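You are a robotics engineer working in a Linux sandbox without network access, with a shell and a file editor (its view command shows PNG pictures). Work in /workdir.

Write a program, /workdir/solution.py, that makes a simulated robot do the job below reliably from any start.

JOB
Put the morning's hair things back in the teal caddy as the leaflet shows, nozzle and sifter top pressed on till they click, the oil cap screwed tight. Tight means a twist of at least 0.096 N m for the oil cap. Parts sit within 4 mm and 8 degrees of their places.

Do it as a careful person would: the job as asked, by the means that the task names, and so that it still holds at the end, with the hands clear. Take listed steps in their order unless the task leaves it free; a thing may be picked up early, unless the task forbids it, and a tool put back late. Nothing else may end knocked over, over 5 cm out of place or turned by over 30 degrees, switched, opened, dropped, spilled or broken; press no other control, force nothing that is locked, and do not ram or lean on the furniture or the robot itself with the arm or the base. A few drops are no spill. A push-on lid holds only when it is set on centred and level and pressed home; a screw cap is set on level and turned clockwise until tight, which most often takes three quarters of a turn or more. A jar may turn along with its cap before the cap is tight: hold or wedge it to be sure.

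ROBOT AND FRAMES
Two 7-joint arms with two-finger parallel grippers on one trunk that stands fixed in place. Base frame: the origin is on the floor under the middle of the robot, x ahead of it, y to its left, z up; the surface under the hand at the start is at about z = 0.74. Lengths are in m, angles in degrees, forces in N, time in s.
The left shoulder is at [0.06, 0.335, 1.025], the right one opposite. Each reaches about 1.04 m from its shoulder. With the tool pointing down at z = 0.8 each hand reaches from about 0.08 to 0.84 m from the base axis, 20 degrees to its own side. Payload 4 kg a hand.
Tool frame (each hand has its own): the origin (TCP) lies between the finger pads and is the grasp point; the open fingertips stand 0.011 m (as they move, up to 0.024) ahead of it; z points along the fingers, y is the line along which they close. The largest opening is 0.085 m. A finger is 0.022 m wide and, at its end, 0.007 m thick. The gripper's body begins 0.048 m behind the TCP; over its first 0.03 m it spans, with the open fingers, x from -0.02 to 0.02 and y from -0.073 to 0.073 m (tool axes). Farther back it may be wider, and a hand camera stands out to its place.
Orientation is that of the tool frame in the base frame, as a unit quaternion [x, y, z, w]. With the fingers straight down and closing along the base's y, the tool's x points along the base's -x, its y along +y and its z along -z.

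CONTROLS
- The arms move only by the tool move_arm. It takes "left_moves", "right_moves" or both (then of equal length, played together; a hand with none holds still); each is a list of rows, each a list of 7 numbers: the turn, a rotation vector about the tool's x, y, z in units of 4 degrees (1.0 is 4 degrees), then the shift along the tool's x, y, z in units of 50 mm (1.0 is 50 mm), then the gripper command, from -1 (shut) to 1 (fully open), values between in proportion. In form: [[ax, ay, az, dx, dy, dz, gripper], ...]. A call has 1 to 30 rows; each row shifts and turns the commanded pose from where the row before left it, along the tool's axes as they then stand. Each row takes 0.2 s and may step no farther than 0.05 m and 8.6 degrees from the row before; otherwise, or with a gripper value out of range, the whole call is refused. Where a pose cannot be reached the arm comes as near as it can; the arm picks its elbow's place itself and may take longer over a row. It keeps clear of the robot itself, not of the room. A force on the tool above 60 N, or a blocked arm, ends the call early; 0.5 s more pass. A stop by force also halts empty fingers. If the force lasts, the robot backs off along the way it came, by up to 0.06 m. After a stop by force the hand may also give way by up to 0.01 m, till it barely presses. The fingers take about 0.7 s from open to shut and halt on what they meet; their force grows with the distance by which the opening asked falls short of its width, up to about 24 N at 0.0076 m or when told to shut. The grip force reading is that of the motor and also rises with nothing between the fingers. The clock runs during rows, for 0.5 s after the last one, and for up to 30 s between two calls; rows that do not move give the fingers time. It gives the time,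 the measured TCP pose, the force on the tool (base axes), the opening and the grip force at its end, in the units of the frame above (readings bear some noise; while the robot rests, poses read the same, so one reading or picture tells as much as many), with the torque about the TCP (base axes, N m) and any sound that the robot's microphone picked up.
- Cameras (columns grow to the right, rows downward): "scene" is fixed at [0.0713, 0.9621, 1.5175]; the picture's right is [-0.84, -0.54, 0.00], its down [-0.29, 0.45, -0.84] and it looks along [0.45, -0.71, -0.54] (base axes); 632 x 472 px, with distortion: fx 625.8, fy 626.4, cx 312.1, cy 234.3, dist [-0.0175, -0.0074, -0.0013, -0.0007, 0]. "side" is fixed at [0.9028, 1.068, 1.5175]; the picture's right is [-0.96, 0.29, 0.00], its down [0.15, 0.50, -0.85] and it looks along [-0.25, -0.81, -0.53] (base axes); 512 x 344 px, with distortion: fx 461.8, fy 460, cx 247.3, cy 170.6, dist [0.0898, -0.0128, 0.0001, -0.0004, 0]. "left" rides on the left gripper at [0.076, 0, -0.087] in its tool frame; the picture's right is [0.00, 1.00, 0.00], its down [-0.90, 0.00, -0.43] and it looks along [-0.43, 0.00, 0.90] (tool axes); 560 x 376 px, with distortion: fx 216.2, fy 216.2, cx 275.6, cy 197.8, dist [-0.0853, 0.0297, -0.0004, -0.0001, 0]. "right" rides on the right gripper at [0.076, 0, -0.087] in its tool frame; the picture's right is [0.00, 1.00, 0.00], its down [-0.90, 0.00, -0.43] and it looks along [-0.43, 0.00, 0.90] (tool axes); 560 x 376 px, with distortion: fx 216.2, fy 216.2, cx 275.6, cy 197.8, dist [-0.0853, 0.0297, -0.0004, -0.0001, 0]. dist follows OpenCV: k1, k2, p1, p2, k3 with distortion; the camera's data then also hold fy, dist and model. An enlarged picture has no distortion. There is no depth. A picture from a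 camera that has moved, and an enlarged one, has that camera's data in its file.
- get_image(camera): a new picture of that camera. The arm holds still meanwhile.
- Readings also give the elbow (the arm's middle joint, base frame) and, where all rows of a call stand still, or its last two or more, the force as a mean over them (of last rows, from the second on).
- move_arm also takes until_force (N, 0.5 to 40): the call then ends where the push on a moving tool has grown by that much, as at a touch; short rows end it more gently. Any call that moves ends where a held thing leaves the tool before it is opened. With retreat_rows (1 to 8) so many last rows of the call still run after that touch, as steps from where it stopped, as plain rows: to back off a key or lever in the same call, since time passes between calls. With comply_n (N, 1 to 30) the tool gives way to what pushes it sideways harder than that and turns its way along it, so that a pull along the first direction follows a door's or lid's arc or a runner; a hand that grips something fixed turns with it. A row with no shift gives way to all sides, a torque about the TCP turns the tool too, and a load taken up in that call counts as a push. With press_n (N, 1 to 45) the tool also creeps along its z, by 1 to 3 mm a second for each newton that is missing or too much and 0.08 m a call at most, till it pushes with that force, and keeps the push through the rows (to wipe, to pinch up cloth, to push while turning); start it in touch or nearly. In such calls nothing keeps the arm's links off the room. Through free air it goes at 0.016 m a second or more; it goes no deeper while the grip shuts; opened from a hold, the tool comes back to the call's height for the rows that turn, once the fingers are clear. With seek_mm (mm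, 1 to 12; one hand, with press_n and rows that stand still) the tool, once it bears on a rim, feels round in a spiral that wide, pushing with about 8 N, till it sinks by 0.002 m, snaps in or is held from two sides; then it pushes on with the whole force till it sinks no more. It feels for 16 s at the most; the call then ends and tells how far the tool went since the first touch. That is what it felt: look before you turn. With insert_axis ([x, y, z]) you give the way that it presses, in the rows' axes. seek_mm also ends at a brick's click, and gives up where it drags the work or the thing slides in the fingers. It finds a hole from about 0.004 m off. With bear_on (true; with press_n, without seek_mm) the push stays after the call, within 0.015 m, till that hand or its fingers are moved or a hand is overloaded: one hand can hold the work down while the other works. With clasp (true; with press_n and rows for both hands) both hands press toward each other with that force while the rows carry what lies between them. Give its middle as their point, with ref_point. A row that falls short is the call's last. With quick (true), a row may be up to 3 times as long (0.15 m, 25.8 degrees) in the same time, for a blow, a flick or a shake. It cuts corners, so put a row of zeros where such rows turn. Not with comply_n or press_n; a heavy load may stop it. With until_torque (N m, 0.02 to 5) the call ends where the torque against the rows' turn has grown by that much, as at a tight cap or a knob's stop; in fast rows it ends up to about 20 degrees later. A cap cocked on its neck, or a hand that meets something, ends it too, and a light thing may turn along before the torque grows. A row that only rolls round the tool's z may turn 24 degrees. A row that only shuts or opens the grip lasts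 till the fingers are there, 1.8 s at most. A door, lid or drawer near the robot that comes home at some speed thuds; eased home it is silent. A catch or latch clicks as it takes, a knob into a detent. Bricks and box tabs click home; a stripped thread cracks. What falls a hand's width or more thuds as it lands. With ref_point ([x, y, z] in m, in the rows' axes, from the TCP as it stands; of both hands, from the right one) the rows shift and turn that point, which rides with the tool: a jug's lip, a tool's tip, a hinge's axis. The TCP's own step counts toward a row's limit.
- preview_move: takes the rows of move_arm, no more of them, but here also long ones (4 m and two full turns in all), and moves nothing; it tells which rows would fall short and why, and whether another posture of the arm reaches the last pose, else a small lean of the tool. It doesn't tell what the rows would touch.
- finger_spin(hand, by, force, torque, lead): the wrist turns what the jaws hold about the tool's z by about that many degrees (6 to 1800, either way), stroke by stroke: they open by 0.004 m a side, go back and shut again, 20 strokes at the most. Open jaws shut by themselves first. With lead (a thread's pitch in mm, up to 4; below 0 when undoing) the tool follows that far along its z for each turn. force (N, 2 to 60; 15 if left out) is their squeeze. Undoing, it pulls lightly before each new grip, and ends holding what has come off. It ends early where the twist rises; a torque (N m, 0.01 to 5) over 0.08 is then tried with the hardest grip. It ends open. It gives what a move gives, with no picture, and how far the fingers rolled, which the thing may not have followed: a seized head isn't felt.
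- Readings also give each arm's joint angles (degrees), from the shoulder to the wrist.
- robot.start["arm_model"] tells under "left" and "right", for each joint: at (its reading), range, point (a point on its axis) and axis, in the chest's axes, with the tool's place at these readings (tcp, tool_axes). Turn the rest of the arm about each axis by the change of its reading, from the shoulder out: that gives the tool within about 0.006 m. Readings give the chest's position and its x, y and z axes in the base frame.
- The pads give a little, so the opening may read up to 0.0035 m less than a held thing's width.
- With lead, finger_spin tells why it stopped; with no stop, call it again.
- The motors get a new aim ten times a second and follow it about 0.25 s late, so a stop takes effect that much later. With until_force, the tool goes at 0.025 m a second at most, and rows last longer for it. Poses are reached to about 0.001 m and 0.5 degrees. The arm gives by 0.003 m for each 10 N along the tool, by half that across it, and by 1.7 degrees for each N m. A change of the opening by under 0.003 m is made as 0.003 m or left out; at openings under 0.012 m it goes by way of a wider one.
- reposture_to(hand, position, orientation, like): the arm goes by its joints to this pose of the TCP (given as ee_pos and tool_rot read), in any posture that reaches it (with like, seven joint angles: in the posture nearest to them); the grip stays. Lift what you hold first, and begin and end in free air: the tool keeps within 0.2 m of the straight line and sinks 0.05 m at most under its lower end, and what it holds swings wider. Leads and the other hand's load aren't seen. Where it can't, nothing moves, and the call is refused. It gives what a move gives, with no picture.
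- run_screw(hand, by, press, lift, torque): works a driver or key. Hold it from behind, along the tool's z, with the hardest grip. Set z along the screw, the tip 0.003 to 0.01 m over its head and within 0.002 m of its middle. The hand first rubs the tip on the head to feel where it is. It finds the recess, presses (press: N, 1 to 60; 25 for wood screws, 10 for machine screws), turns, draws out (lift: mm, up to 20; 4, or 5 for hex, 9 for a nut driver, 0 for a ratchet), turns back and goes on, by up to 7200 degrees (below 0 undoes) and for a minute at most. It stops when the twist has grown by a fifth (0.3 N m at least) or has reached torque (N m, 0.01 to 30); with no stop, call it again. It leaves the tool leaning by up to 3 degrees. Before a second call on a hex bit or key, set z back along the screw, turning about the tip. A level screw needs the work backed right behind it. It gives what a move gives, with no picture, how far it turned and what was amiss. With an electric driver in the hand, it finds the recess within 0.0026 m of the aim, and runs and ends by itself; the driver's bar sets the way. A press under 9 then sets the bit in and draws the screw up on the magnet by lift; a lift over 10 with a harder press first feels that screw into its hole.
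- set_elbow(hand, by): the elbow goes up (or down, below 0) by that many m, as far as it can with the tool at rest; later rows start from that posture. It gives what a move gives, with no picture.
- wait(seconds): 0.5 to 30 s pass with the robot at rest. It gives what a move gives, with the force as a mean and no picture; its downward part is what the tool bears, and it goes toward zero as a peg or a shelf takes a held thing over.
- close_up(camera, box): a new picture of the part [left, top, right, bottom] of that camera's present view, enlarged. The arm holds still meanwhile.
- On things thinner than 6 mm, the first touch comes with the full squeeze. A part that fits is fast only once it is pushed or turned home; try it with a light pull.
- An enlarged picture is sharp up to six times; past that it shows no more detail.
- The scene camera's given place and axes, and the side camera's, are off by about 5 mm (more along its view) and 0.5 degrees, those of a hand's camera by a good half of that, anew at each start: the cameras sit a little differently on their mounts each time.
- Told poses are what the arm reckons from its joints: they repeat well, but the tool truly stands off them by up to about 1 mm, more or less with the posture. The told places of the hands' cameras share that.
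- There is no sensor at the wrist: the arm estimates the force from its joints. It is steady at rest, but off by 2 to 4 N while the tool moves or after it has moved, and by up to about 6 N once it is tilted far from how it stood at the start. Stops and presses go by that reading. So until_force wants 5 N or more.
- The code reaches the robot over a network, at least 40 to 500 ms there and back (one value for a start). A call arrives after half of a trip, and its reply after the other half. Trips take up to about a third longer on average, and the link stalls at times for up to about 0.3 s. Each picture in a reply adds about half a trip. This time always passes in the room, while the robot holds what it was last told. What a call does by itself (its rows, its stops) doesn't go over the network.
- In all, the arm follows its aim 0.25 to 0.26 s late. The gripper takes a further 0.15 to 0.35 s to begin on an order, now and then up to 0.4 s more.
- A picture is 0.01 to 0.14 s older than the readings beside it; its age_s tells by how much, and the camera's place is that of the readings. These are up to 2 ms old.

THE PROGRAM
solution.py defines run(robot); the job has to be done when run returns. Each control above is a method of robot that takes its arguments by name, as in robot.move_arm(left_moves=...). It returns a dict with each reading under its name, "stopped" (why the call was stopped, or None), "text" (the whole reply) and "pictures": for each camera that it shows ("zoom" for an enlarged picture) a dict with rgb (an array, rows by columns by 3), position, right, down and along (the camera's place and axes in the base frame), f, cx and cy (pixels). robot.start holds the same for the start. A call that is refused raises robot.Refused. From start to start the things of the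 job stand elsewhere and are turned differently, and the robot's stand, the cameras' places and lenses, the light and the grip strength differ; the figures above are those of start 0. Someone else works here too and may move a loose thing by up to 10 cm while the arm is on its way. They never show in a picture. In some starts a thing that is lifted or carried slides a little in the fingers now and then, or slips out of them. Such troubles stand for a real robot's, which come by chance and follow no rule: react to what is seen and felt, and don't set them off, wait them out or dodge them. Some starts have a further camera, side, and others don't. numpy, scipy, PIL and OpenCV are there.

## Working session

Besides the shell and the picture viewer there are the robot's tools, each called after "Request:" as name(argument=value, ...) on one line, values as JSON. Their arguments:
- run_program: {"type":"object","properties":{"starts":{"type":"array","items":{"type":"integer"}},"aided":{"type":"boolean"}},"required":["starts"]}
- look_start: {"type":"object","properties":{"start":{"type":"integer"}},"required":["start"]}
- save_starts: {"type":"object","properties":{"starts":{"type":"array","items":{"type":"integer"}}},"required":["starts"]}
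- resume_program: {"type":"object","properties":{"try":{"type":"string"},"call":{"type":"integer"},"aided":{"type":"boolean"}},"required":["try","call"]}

Start 0 reads:
time_s: 0.0
left_ee_pos: [0.5186, 0.1634, 1.0186]
left_tool_rot: [0.0, 1.0, 0.0, 0.001]
left_force: [0.0, 0.0, 0.0]
left_wrist_torque: [0.0, 0.0, 0.0]
left_opening: 0.0853
left_gripper_force: 0.1
left_joint angles: [3.4, 28.3, -26.9, 77.5, 12.7, 77.1, 149.6]
left_elbow: [0.257, 0.324, 1.3971]
right_ee_pos: [0.4716, -0.2705, 1.0923]
right_tool_rot: [0.0, 1.0, 0.0, 0.001]
right_force: [0.0, 0.0, 0.0]
right_wrist_torque: [0.0, 0.0, 0.0]
right_opening: 0.0853
right_gripper_force: 0.0
right_joint angles: [-35.8, 29.3, -73.3, 80.1, 28.0, 90.6, 145.1]
right_elbow: [0.2169, -0.455, 1.3949]
chest position: [-0.0, 0.0, 1.0246]
chest axes: [[1.0, 0.0004, 0.0], [-0.0004, 1.0, 0.0], [0.0, 0.0, 1.0]]
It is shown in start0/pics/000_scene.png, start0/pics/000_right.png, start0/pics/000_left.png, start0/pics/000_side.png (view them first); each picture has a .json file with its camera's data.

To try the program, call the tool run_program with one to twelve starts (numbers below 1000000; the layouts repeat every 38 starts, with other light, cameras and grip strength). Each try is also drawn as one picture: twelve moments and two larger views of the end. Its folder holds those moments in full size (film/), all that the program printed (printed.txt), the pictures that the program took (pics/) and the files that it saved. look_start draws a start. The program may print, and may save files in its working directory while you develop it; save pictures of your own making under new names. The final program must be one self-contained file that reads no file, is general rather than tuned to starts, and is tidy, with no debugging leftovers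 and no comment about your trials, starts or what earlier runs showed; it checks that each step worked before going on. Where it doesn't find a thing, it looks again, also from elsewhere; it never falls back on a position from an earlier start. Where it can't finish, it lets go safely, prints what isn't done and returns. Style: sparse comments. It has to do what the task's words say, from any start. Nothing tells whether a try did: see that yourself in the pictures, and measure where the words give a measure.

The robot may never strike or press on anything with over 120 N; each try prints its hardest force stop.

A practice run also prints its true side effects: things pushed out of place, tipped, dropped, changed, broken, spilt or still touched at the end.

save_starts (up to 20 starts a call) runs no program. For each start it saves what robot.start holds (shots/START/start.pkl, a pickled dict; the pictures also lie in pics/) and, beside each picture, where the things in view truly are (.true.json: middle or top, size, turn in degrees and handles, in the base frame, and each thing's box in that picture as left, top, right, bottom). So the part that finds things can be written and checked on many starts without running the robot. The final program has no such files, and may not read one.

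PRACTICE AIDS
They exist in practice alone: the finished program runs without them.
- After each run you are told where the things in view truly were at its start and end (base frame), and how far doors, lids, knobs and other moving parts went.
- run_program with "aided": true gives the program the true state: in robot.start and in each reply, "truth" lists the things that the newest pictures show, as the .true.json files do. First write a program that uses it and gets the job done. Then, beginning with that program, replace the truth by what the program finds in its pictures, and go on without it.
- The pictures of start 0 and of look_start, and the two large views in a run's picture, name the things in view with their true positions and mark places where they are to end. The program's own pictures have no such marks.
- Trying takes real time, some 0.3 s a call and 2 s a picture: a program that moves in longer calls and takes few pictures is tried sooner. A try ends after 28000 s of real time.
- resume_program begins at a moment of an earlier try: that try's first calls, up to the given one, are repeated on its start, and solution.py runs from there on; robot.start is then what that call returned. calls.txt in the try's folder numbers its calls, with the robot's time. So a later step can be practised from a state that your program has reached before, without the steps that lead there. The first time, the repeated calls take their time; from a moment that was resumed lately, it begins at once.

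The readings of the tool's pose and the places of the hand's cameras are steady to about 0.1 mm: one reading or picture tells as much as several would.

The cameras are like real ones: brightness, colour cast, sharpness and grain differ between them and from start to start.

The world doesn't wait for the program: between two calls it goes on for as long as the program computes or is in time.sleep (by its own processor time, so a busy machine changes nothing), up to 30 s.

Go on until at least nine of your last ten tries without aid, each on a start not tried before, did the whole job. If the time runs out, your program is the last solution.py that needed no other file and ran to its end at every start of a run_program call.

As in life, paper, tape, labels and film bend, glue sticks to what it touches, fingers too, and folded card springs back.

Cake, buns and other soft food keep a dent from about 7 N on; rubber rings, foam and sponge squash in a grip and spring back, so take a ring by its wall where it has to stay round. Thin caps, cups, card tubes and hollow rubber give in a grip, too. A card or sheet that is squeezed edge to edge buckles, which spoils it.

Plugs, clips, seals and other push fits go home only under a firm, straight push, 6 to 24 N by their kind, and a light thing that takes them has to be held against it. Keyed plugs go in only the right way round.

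```bash
cd /workdir; ls -laR . | head -60; nproc; free -g; python3 -c "import cv2, scipy, numpy; print(cv2.__version__, scipy.__version__, numpy.__version__)"; python3 --version
```

```text
.:
total 16
drwxr-xr-x  4 agent agent 4096 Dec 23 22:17 .
drwxr-xr-x 22 root  root  4096 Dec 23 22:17 ..
drwxr-xr-x  2 agent agent 4096 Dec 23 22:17 pics
drwxr-xr-x  3 agent agent 4096 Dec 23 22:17 start0

./pics:
total 8
drwxr-xr-x 2 agent agent 4096 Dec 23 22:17 .
drwxr-xr-x 4 agent agent 4096 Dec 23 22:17 ..

./start0:
total 12
drwxr-xr-x 3 agent agent 4096 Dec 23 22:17 .
drwxr-xr-x 4 agent agent 4096 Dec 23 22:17 ..
drwxr-xr-x 2 agent agent 4096 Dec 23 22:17 pics

./start0/pics:
total 1236
drwxr-xr-x 2 agent agent   4096 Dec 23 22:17 .
drwxr-xr-x 3 agent agent   4096 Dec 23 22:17 ..
-rw-r--r-- 1 agent agent    273 Jan  1  1970 000_left.json
-rw-r--r-- 1 agent agent 330714 Jan  1  1970 000_left.png
-rw-r--r-- 1 agent agent    274 Jan  1  1970 000_right.json
-rw-r--r-- 1 agent agent 288038 Jan  1  1970 000_right.png
-rw-r--r-- 1 agent agent    280 Jan  1  1970 000_scene.json
-rw-r--r-- 1 agent agent 378308 Jan  1  1970 000_scene.png
-rw-r--r-- 1 agent agent    274 Jan  1  1970 000_side.json
-rw-r--r-- 1 agent agent 235470 Jan  1  1970 000_side.png
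2
               total        used        free      shared  buff/cache   available
Mem:               3           0           3           0           0           3
Swap:              0           0           0
4.12.0 1.16.1 2.3.5
Python 3.13.15
```

View /workdir/start0/pics/000_scene.png

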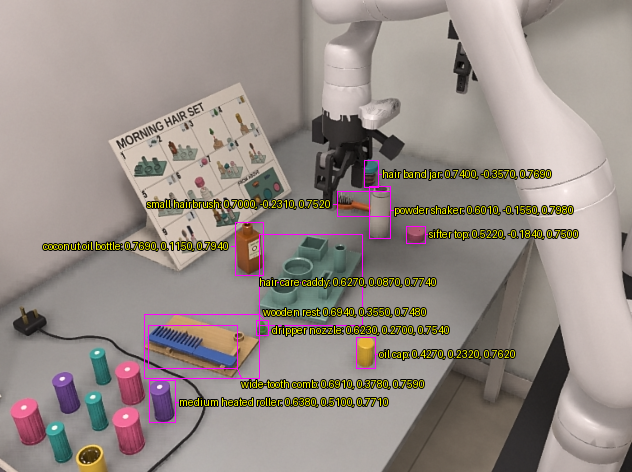

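View /workdir/start0/pics/000_right.png

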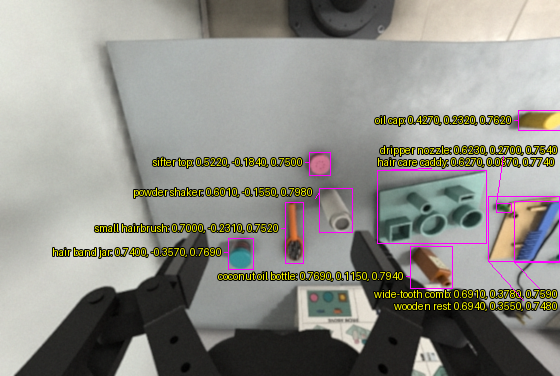

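View /workdir/start0/pics/000_left.png

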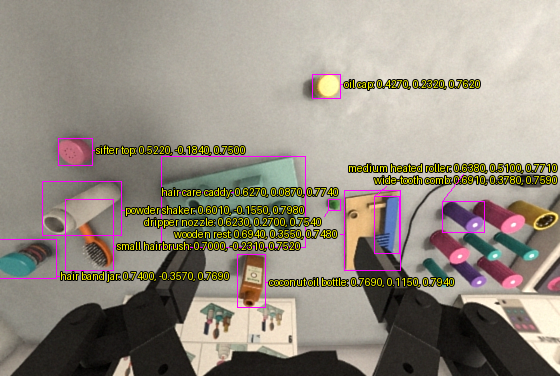

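View /workdir/start0/pics/000_side.png

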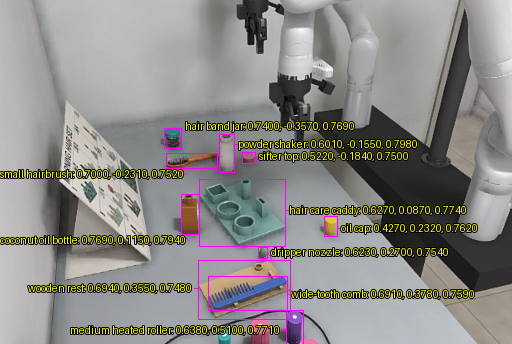

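Request:
save_starts(starts=[0,1,2,3,4,5,6,7,8,9,10,11,12,13,14,15,16,17,18,19])

```text
shots/0: start.pkl, pics/000_scene.true.json, pics/000_right.true.json, pics/000_left.true.json, pics/000_side.true.json
shots/1: start.pkl, pics/000_scene.true.json, pics/000_right.true.json, pics/000_left.true.json, pics/000_side.true.json
shots/2: start.pkl, pics/000_scene.true.json, pics/000_right.true.json, pics/000_left.true.json, pics/000_side.true.json
shots/3: start.pkl, pics/000_scene.true.json, pics/000_right.true.json, pics/000_left.true.json, pics/000_side.true.json
shots/4: start.pkl, pics/000_scene.true.json, pics/000_right.true.json, pics/000_left.true.json, pics/000_side.true.json
shots/5: start.pkl, pics/000_scene.true.json, pics/000_right.true.json, pics/000_left.true.json, pics/000_side.true.json
shots/6: start.pkl, pics/000_scene.true.json, pics/000_right.true.json, pics/000_left.true.json, pics/000_side.true.json
shots/7: start.pkl, pics/000_scene.true.json, pics/000_right.true.json, pics/000_left.true.json, pics/000_side.true.json
shots/8: start.pkl, pics/000_scene.true.json, pics/000_right.true.json, pics/000_left.true.json, pics/000_side.true.json
shots/9: start.pkl, pics/000_scene.true.json, pics/000_right.true.json, pics/000_left.true.json, pics/000_side.true.json
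shots/10: start.pkl, pics/000_scene.true.json, pics/000_right.true.json, pics/000_left.true.json, pics/000_side.true.json
shots/11: start.pkl, pics/000_scene.true.json, pics/000_right.true.json, pics/000_left.true.json, pics/000_side.true.json
shots/12: start.pkl, pics/000_scene.true.json, pics/000_right.true.json, pics/000_left.true.json, pics/000_side.true.json
shots/13: start.pkl, pics/000_scene.true.json, pics/000_right.true.json, pics/000_left.true.json, pics/000_side.true.json
shots/14: start.pkl, pics/000_scene.true.json, pics/000_right.true.json, pics/000_left.true.json, pics/000_side.true.json
shots/15: start.pkl, pics/000_scene.true.json, pics/000_right.true.json, pics/000_left.true.json, pics/000_side.true.json
shots/16: start.pkl, pics/000_scene.true.json, pics/000_right.true.json, pics/000_left.true.json, pics/000_side.true.json
shots/17: start.pkl, pics/000_scene.true.json, pics/000_right.true.json, pics/000_left.true.json, pics/000_side.true.json
shots/18: start.pkl, pics/000_scene.true.json, pics/000_right.true.json, pics/000_left.true.json, pics/000_side.true.json
shots/19: start.pkl, pics/000_scene.true.json, pics/000_right.true.json, pics/000_left.true.json, pics/000_side.true.json
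```

```bash
cd /workdir; cat start0/pics/*.json; ls shots shots/0 shots/0/pics; cat shots/0/pics/*scene.true.json
```

```text
{"position": [0.4425, 0.1632, 1.1059], "right": [-0.0004, 1.0, -0.0002], "down": [0.9032, 0.0004, 0.4294], "along": [0.4294, 0.0, -0.9032], "f": 216.2, "cx": 275.6, "cy": 197.8, "fy": 216.2, "dist": [-0.0853, 0.0297, -0.0004, -0.0001, 0], "model": "radial", "age_s": 0.048}{"position": [0.3952, -0.2708, 1.1791], "right": [0.0005, 1.0, 0.0006], "down": [0.903, -0.0007, 0.4297], "along": [0.4297, 0.0003, -0.903], "f": 216.2, "cx": 275.6, "cy": 197.8, "fy": 216.2, "dist": [-0.0853, 0.0297, -0.0004, -0.0001, 0], "model": "radial", "age_s": 0.033}{"position": [0.0713, 0.9621, 1.5175], "right": [-0.8438, -0.5366, 0.0], "down": [-0.2885, 0.4538, -0.8431], "along": [0.4524, -0.7115, -0.5377], "f": 625.8, "cx": 312.1, "cy": 234.3, "fy": 626.4, "dist": [-0.0175, -0.0074, -0.0013, -0.0007, 0], "model": "radial", "age_s": 0.047}{"position": [0.9028, 1.068, 1.5175], "right": [-0.9562, 0.2926, 0.0], "down": [0.1536, 0.5021, -0.851], "along": [-0.249, -0.8138, -0.5251], "f": 461.8, "cx": 247.3, "cy": 170.6, "fy": 460.0, "dist": [0.0898, -0.0128, 0.0001, -0.0004, 0], "model": "radial", "age_s": 0.045}shots:
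0
1
10
11
12
13
14
15
16
17
18
19
2
3
4
5
6
7
8
9

shots/0:
pics
start.pkl

shots/0/pics:
000_left.json
000_left.png
000_left.true.json
000_right.json
000_right.png
000_right.true.json
000_scene.json
000_scene.png
000_scene.true.json
000_side.json
000_side.png
000_side.true.json
{"time_s": 0.0, "things": [{"name": "hair care caddy", "centre": [0.627, 0.087, 0.774], "size": [0.24, 0.14, 0.069], "yaw": 102.0, "tilt": 0, "foot_top_z": [0.74, 0.809], "box": [259, 234, 362, 325]}, {"name": "coconut oil bottle", "centre": [0.769, 0.115, 0.794], "size": [0.04, 0.04, 0.108], "yaw": 74.0, "tilt": 0, "foot_top_z": [0.74, 0.848], "box": [235, 222, 263, 275]}, {"name": "powder shaker", "centre": [0.601, -0.155, 0.798], "size": [0.042, 0.042, 0.117], "yaw": 78.0, "tilt": 0, "foot_top_z": [0.74, 0.857], "box": [369, 186, 390, 238]}, {"name": "hair band jar", "centre": [0.74, -0.357, 0.769], "size": [0.054, 0.054, 0.058], "yaw": 13.0, "tilt": 0, "foot_top_z": [0.74, 0.798], "box": [364, 160, 378, 187]}, {"name": "small hairbrush", "centre": [0.7, -0.231, 0.752], "size": [0.046, 0.025, 0.17], "yaw": -85.0, "tilt": 90, "foot_top_z": [0.74, 0.765], "box": [337, 191, 390, 216]}, {"name": "wide-tooth comb", "centre": [0.691, 0.378, 0.759], "size": [0.04, 0.006, 0.175], "yaw": -81.0, "tilt": 90, "foot_top_z": [0.756, 0.762], "box": [148, 325, 237, 368]}, {"name": "dripper nozzle", "centre": [0.623, 0.27, 0.754], "size": [0.02, 0.02, 0.029], "yaw": 124.0, "tilt": 0, "foot_top_z": [0.74, 0.769], "box": [256, 320, 268, 335]}, {"name": "oil cap", "centre": [0.427, 0.232, 0.762], "size": [0.03, 0.03, 0.044], "yaw": 159.0, "tilt": 0, "foot_top_z": [0.74, 0.784], "box": [356, 337, 375, 368]}, {"name": "sifter top", "centre": [0.522, -0.184, 0.75], "size": [0.042, 0.042, 0.02], "yaw": 13.0, "tilt":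 0, "foot_top_z": [0.74, 0.76], "box": [406, 226, 425, 243]}, {"name": "wooden rest", "centre": [0.694, 0.355, 0.748], "size": [0.1, 0.18, 0.016], "yaw": -81.0, "tilt": 0, "foot_top_z": [0.74, 0.756], "box": [144, 314, 259, 378]}, {"name": "medium heated roller", "centre": [0.638, 0.51, 0.771], "size": [0.031, 0.031, 0.062], "yaw": 90.0, "tilt": 0, "foot_top_z": [0.74, 0.802], "box": [149, 380, 175, 422]}]}
```

Request:
save_starts(starts=[20,21,22,23,24,25,26,27,28,29,30,31,32,33,34,35,36,37])

```text
shots/20: start.pkl, pics/000_scene.true.json, pics/000_right.true.json, pics/000_left.true.json, pics/000_side.true.json
shots/21: start.pkl, pics/000_scene.true.json, pics/000_right.true.json, pics/000_left.true.json, pics/000_side.true.json
shots/22: start.pkl, pics/000_scene.true.json, pics/000_right.true.json, pics/000_left.true.json, pics/000_side.true.json
shots/23: start.pkl, pics/000_scene.true.json, pics/000_right.true.json, pics/000_left.true.json, pics/000_side.true.json
shots/24: start.pkl, pics/000_scene.true.json, pics/000_right.true.json, pics/000_left.true.json, pics/000_side.true.json
shots/25: start.pkl, pics/000_scene.true.json, pics/000_right.true.json, pics/000_left.true.json, pics/000_side.true.json
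shots/26: start.pkl, pics/000_scene.true.json, pics/000_right.true.json, pics/000_left.true.json, pics/000_side.true.json
shots/27: start.pkl, pics/000_scene.true.json, pics/000_right.true.json, pics/000_left.true.json, pics/000_side.true.json
shots/28: start.pkl, pics/000_scene.true.json, pics/000_right.true.json, pics/000_left.true.json, pics/000_side.true.json
shots/29: start.pkl, pics/000_scene.true.json, pics/000_right.true.json, pics/000_left.true.json, pics/000_side.true.json
shots/30: start.pkl, pics/000_scene.true.json, pics/000_right.true.json, pics/000_left.true.json, pics/000_side.true.json
shots/31: start.pkl, pics/000_scene.true.json, pics/000_right.true.json, pics/000_left.true.json, pics/000_side.true.json
shots/32: start.pkl, pics/000_scene.true.json, pics/000_right.true.json, pics/000_left.true.json, pics/000_side.true.json
shots/33: start.pkl, pics/000_scene.true.json, pics/000_right.true.json, pics/000_left.true.json, pics/000_side.true.json
shots/34: start.pkl, pics/000_scene.true.json, pics/000_right.true.json, pics/000_left.true.json, pics/000_side.true.json
shots/35: start.pkl, pics/000_scene.true.json, pics/000_right.true.json, pics/000_left.true.json, pics/000_side.true.json
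shots/36: start.pkl, pics/000_scene.true.json, pics/000_right.true.json, pics/000_left.true.json, pics/000_side.true.json
shots/37: start.pkl, pics/000_scene.true.json, pics/000_right.true.json, pics/000_left.true.json, pics/000_side.true.json
```

```bash
cd /workdir; python3 -c "
import pickle
s=pickle.load(open('shots/0/start.pkl','rb'))
for k,v in s.items():
    if k=='pictures':
        for c,p in v.items(): print(c,{a:(b if a!='rgb' else b.shape) for a,b in p.items()})
    else: print(k,repr(v))
"
cat > solution.py <<'EOF'
import numpy as np
from PIL import Image
def run(robot):
    r = robot.close_up(camera="scene", box=[100,75,300,275])
    print(r['text'])
    for b in ([105,110,205,200],[175,80,275,170],[125,170,225,260],[200,140,300,230],[250,225,370,330],[140,300,280,385]):
        r = robot.close_up(camera="scene", box=b)
    print({a:(b if a!='rgb' else b.shape) for a,b in r['pictures']['zoom'].items()})
EOF
```

```text
stopped None
text 'time_s: 0.0\nleft_ee_pos: [0.5186, 0.1634, 1.0186]\nleft_tool_rot: [0.0, 1.0, 0.0, 0.001]\nleft_force: [0.0, 0.0, 0.0]\nleft_wrist_torque: [0.0, 0.0, 0.0]\nleft_opening: 0.0853\nleft_gripper_force: 0.1\nleft_joint angles: [3.4, 28.3, -26.9, 77.5, 12.7, 77.1, 149.6]\nleft_elbow: [0.257, 0.324, 1.3971]\nright_ee_pos: [0.4716, -0.2705, 1.0923]\nright_tool_rot: [0.0, 1.0, 0.0, 0.001]\nright_force: [0.0, 0.0, 0.0]\nright_wrist_torque: [0.0, 0.0, 0.0]\nright_opening: 0.0853\nright_gripper_force: 0.0\nright_joint angles: [-35.8, 29.3, -73.3, 80.1, 28.0, 90.6, 145.1]\nright_elbow: [0.2169, -0.455, 1.3949]\nchest position: [-0.0, 0.0, 1.0246]\nchest axes: [[1.0, 0.0004, 0.0], [-0.0004, 1.0, 0.0], [0.0, 0.0, 1.0]]'
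time_s 0.0
left_ee_pos [0.5186, 0.1634, 1.0186]
left_tool_rot [0.0, 1.0, 0.0, 0.001]
left_force [0.0, 0.0, 0.0]
left_wrist_torque [0.0, 0.0, 0.0]
left_opening 0.0853
left_gripper_force 0.1
left_joint angles [3.4, 28.3, -26.9, 77.5, 12.7, 77.1, 149.6]
left_elbow [0.257, 0.324, 1.3971]
right_ee_pos [0.4716, -0.2705, 1.0923]
right_tool_rot [0.0, 1.0, 0.0, 0.001]
right_force [0.0, 0.0, 0.0]
right_wrist_torque [0.0, 0.0, 0.0]
right_opening 0.0853
right_gripper_force 0.0
right_joint angles [-35.8, 29.3, -73.3, 80.1, 28.0, 90.6, 145.1]
right_elbow [0.2169, -0.455, 1.3949]
chest position [-0.0, 0.0, 1.0246]
chest axes [[1.0, 0.0004, 0.0], [-0.0004, 1.0, 0.0], [0.0, 0.0, 1.0]]
scene {'position': array([0.0713, 0.9621, 1.5175]), 'right': array([-0.8438, -0.5366,  0.    ]), 'down': array([-0.2885,  0.4538, -0.8431]), 'along': array([ 0.4524, -0.7115, -0.5377]), 'f': 625.8, 'cx': 312.1, 'cy': 234.3, 'fy': 626.4, 'dist': array([-0.0175, -0.0074, -0.0013, -0.0007,  0.    ]), 'model': 'radial', 'age_s': 0.047, 'rgb': (472, 632, 3)}
right {'position': array([ 0.3952, -0.2708,  1.1791]), 'right': array([5.e-04, 1.e+00, 6.e-04]), 'down': array([ 9.030e-01, -7.000e-04,  4.297e-01]), 'along': array([ 4.297e-01,  3.000e-04, -9.030e-01]), 'f': 216.2, 'cx': 275.6, 'cy': 197.8, 'fy': 216.2, 'dist': array([-0.0853,  0.0297, -0.0004, -0.0001,  0.    ]), 'model': 'radial', 'age_s': 0.033, 'rgb': (376, 560, 3)}
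left {'position': array([0.4425, 0.1632, 1.1059]), 'right': array([-4.e-04,  1.e+00, -2.e-04]), 'down': array([9.032e-01, 4.000e-04, 4.294e-01]), 'along': array([ 0.4294,  0.    , -0.9032]), 'f': 216.2, 'cx': 275.6, 'cy': 197.8, 'fy': 216.2, 'dist': array([-0.0853,  0.0297, -0.0004, -0.0001,  0.    ]), 'model': 'radial', 'age_s': 0.048, 'rgb': (376, 560, 3)}
side {'position': array([0.9028, 1.068 , 1.5175]), 'right': array([-0.9562,  0.2926,  0.    ]), 'down': array([ 0.1536,  0.5021, -0.851 ]), 'along': array([-0.249 , -0.8138, -0.5251]), 'f': 461.8, 'cx': 247.3, 'cy': 170.6, 'fy': 460.0, 'dist': array([ 0.0898, -0.0128,  0.0001, -0.0004,  0.    ]), 'model': 'radial', 'age_s': 0.045, 'rgb': (344, 512, 3)}
arm_model {'left': {'at': [3.43, 28.29, -26.9, 77.52, 12.7, 77.07, 149.61], 'range': [[-175.0, 175.0], [-126.0, 126.0], [-175.0, 175.0], [2.0, 145.0], [-175.0, 175.0], [-117.0, 117.0], [-175.0, 175.0]], 'point': [[0.06, 0.33, -0.1284], [0.0603, 0.3354, 0.0], [0.1602, 0.3358, 0.1853], [0.2569, 0.3243, 0.3719], [0.4293, 0.216, 0.3269], [0.5183, 0.1637, 0.3033], [0.5184, 0.1634, 0.1359]], 'axis': [[0.0, 0.0, -1.0], [0.0598, 0.9982, 0.0], [0.473, -0.0283, 0.8806], [0.451, 0.8664, -0.2144], [0.8412, -0.4929, -0.2224], [0.5056, 0.8628, 0.0], [0.0012, -0.0006, -1.0]], 'slides': [False, False, False, False, False, False, False], 'tcp': [0.5186, 0.1633, -0.0062], 'tool_axes': [[-1.0, -0.0003, -0.0012], [-0.0003, 1.0, -0.0006], [0.0012, -0.0006, -1.0]]}, 'right': {'at': [-35.79, 29.27, -73.34, 80.06, 28.0, 90.65, 145.07], 'range': [[-175.0, 175.0], [-126.0, 126.0], [-175.0, 175.0], [2.0, 145.0], [-175.0, 175.0], [-117.0, 117.0], [-175.0, 175.0]], 'point': [[0.06, -0.33, -0.1284], [0.0569, -0.3344, 0.0], [0.1366, -0.3997, 0.1835], [0.2168, -0.4552, 0.37], [0.3844, -0.3314, 0.3756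], [0.4712, -0.2707, 0.377], [0.4714, -0.2706, 0.2095]], 'axis': [[0.0, 0.0, 1.0], [0.5848, 0.8112, 0.0], [-0.3966, 0.2859, -0.8723], [-0.5103, 0.7213, 0.4684], [-0.8201, -0.5721, -0.0126], [-0.5721, 0.8202, -0.0012], [-0.0017, 0.0002, 1.0]], 'slides': [False, False, False, False, False, False, False], 'tcp': [0.4716, -0.2706, 0.0675], 'tool_axes': [[-1.0, 0.0006, -0.0017], [0.0006, 1.0, -0.0002], [0.0017, -0.0002, -1.0]]}}
```

Request:
run_program(starts=[0])

```text
start 0: the program ran to its end; ended at 2 s after 7 calls; force stops 0; side effects: none; picture: runs/003_start0/film.png
truly, at the start (base frame, m): hair care caddy middle [0.627, 0.087, 0.774], turned 102.0 degrees; coconut oil bottle middle [0.769, 0.115, 0.794], turned 74.0 degrees; powder shaker middle [0.601, -0.155, 0.798], turned 78.0 degrees; hair band jar middle [0.74, -0.357, 0.769], turned 13.0 degrees; small hairbrush middle [0.7, -0.231, 0.752], turned -85.0 degrees; wide-tooth comb middle [0.691, 0.378, 0.759], turned -81.0 degrees; dripper nozzle middle [0.623, 0.27, 0.754], turned 124.0 degrees; oil cap middle [0.427, 0.232, 0.762], turned 159.0 degrees; sifter top middle [0.522, -0.184, 0.75], turned 13.0 degrees; wooden rest middle [0.694, 0.355, 0.748], turned -81.0 degrees; medium heated roller middle [0.638, 0.51, 0.771], turned 90.0 degrees
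truly, at the end (base frame, m): hair care caddy middle [0.627, 0.087, 0.774], turned 102.0 degrees; coconut oil bottle middle [0.769, 0.115, 0.794], turned 74.0 degrees; powder shaker middle [0.601, -0.155, 0.798], turned 78.0 degrees; hair band jar middle [0.74, -0.357, 0.769], turned 13.0 degrees; small hairbrush middle [0.7, -0.231, 0.752], turned -85.0 degrees; wide-tooth comb middle [0.691, 0.378, 0.759], turned -81.0 degrees; dripper nozzle middle [0.623, 0.27, 0.754], turned 124.0 degrees; oil cap middle [0.427, 0.232, 0.762], turned 159.0 degrees; sifter top middle [0.522, -0.184, 0.75], turned 13.0 degrees; wooden rest middle [0.694, 0.355, 0.748], turned -81.0 degrees; medium heated roller middle [0.638, 0.51, 0.771], turned 90.0 degrees
2.36 times; it has an f, cx and cy of its own
{'position': array([0.0713, 0.9621, 1.5175]), 'right': array([-0.8438, -0.5366,  0.    ]), 'down': array([-0.2885,  0.4538, -0.8431]), 'along': array([ 0.4524, -0.7115, -0.5377]), 'f': 2817.3, 'cx': 776.5, 'cy': -251.9, 'age_s': 0.045, 'rgb': (472, 632, 3)}
```

```bash
cd /workdir; ls -R runs/003_start0 | head -60; cat runs/003_start0/calls.txt; cat runs/003_start0/printed.txt
```

```text
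runs/003_start0:
calls.txt
film
film.png
pics
printed.txt
solution.py

runs/003_start0/film:
00_0s.png
01_0s.png
02_0s.png
03_0s.png
04_0s.png
05_0s.png
06_2s.png
07_2s.png
08_2s.png
09_2s.png
10_2s.png
11_2s.png

runs/003_start0/pics:
000_left.json
000_left.png
000_right.json
000_right.png
000_scene.json
000_scene.png
000_side.json
000_side.png
001_zoom.json
001_zoom.png
002_zoom.json
002_zoom.png
003_zoom.json
003_zoom.png
004_zoom.json
004_zoom.png
005_zoom.json
005_zoom.png
006_zoom.json
006_zoom.png
007_zoom.json
007_zoom.png
1 0.1 s close_up
2 0.3 s close_up
3 0.6 s close_up
4 0.8 s close_up
5 0.9 s close_up
6 1.1 s close_up
7 1.4 s close_up
2.36 times; it has an f, cx and cy of its own
{'position': array([0.0713, 0.9621, 1.5175]), 'right': array([-0.8438, -0.5366,  0.    ]), 'down': array([-0.2885,  0.4538, -0.8431]), 'along': array([ 0.4524, -0.7115, -0.5377]), 'f': 2817.3, 'cx': 776.5, 'cy': -251.9, 'age_s': 0.045, 'rgb': (472, 632, 3)}
```

View /workdir/runs/003_start0/pics/001_zoom.png

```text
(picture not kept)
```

View /workdir/runs/003_start0/pics/002_zoom.png

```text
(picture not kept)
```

View /workdir/runs/003_start0/pics/003_zoom.png

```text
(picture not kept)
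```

View /workdir/runs/003_start0/pics/004_zoom.png

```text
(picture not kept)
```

View /workdir/runs/003_start0/pics/005_zoom.png

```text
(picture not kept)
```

View /workdir/runs/003_start0/pics/006_zoom.png

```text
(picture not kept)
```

View /workdir/runs/003_start0/pics/007_zoom.png

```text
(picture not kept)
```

View /workdir/runs/003_start0/film.png

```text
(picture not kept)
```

```bash
cd /workdir; mkdir -p tmp; cat > tools_m.py <<'EOF'
import sys, cv2, numpy as np
def montage(imgs, cols, out, scale=1.0, labels=None):
    ims=[cv2.imread(i) if isinstance(i,str) else i for i in imgs]
    h=max(i.shape[0] for i in ims); w=max(i.shape[1] for i in ims)
    rows=(len(ims)+cols-1)//cols
    M=np.zeros((rows*h,cols*w,3),np.uint8)
    for k,i in enumerate(ims):
        i=i.copy()
        if labels: cv2.putText(i,str(labels[k]),(5,22),0,0.7,(0,0,255),2)
        M[k//cols*h:k//cols*h+i.shape[0],k%cols*w:k%cols*w+i.shape[1]]=i
    if scale!=1: M=cv2.resize(M,None,fx=scale,fy=scale,interpolation=cv2.INTER_AREA)
    cv2.imwrite(out,M)
if __name__=='__main__':
    import os
    montage(sys.argv[4:],int(sys.argv[2]),sys.argv[1],float(sys.argv[3]),[os.path.basename(a)[:-4] for a in sys.argv[4:]])
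EOF
python3 -c "
from tools_m import *
for k in range(0,38,9):
    r=list(range(k,min(k+9,38)))
    montage([f'shots/{i}/pics/000_scene.png' for i in r],3,f'tmp/sc{k}.png',0.9,r)
"
python3 - <<'EOF'
import json,glob,pickle,numpy as np
names=None
T={}
for s in range(38):
    d={}
    for f in glob.glob(f'/workdir/shots/{s}/pics/*.true.json'):
        for t in json.load(open(f))['things']: d[t['name']]=t
    T[s]=d
allnames=sorted({n for d in T.values() for n in d})
for n in allnames:
    L=[(s,T[s][n]) for s in T if n in T[s]]
    c=np.array([t['centre'] for s,t in L]); sz=np.array([t['size'] for s,t in L])
    print(n,len(L),c.min(0),c.max(0),'size',sz.min(0),sz.max(0),'tilt',sorted({t['tilt'] for s,t in L}), set(k for s,t in L for k in t))
EOF
```

```text
caddy leaflet 8 [ 0.843 -0.043  0.873] [0.92  0.157 0.873] size [0.42  0.193 0.265] [0.42  0.193 0.265] tilt [0] {'name', 'tilt', 'foot_top_z', 'yaw', 'box', 'size', 'centre'}
coconut oil bottle 38 [ 0.369 -0.056  0.794] [0.816 0.339 0.794] size [0.04  0.04  0.108] [0.04  0.04  0.108] tilt [0] {'name', 'tilt', 'foot_top_z', 'yaw', 'box', 'size', 'centre'}
dripper nozzle 38 [ 0.392 -0.123  0.748] [0.79  0.446 0.76 ] size [0.02  0.02  0.029] [0.02  0.02  0.029] tilt [0, 110] {'name', 'tilt', 'foot_top_z', 'yaw', 'box', 'size', 'centre'}
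hair band jar 38 [ 0.386 -0.405  0.769] [0.806 0.171 0.769] size [0.054 0.054 0.058] [0.054 0.054 0.058] tilt [0] {'name', 'tilt', 'foot_top_z', 'yaw', 'box', 'size', 'centre'}
hair care caddy 38 [ 0.371 -0.098  0.774] [0.747 0.246 0.774] size [0.24  0.14  0.069] [0.24  0.14  0.069] tilt [0] {'name', 'tilt', 'foot_top_z', 'yaw', 'box', 'size', 'centre'}Traceback (most recent call last):
  File "<stdin>", line 12, in <module>
KeyError: 'size'
```

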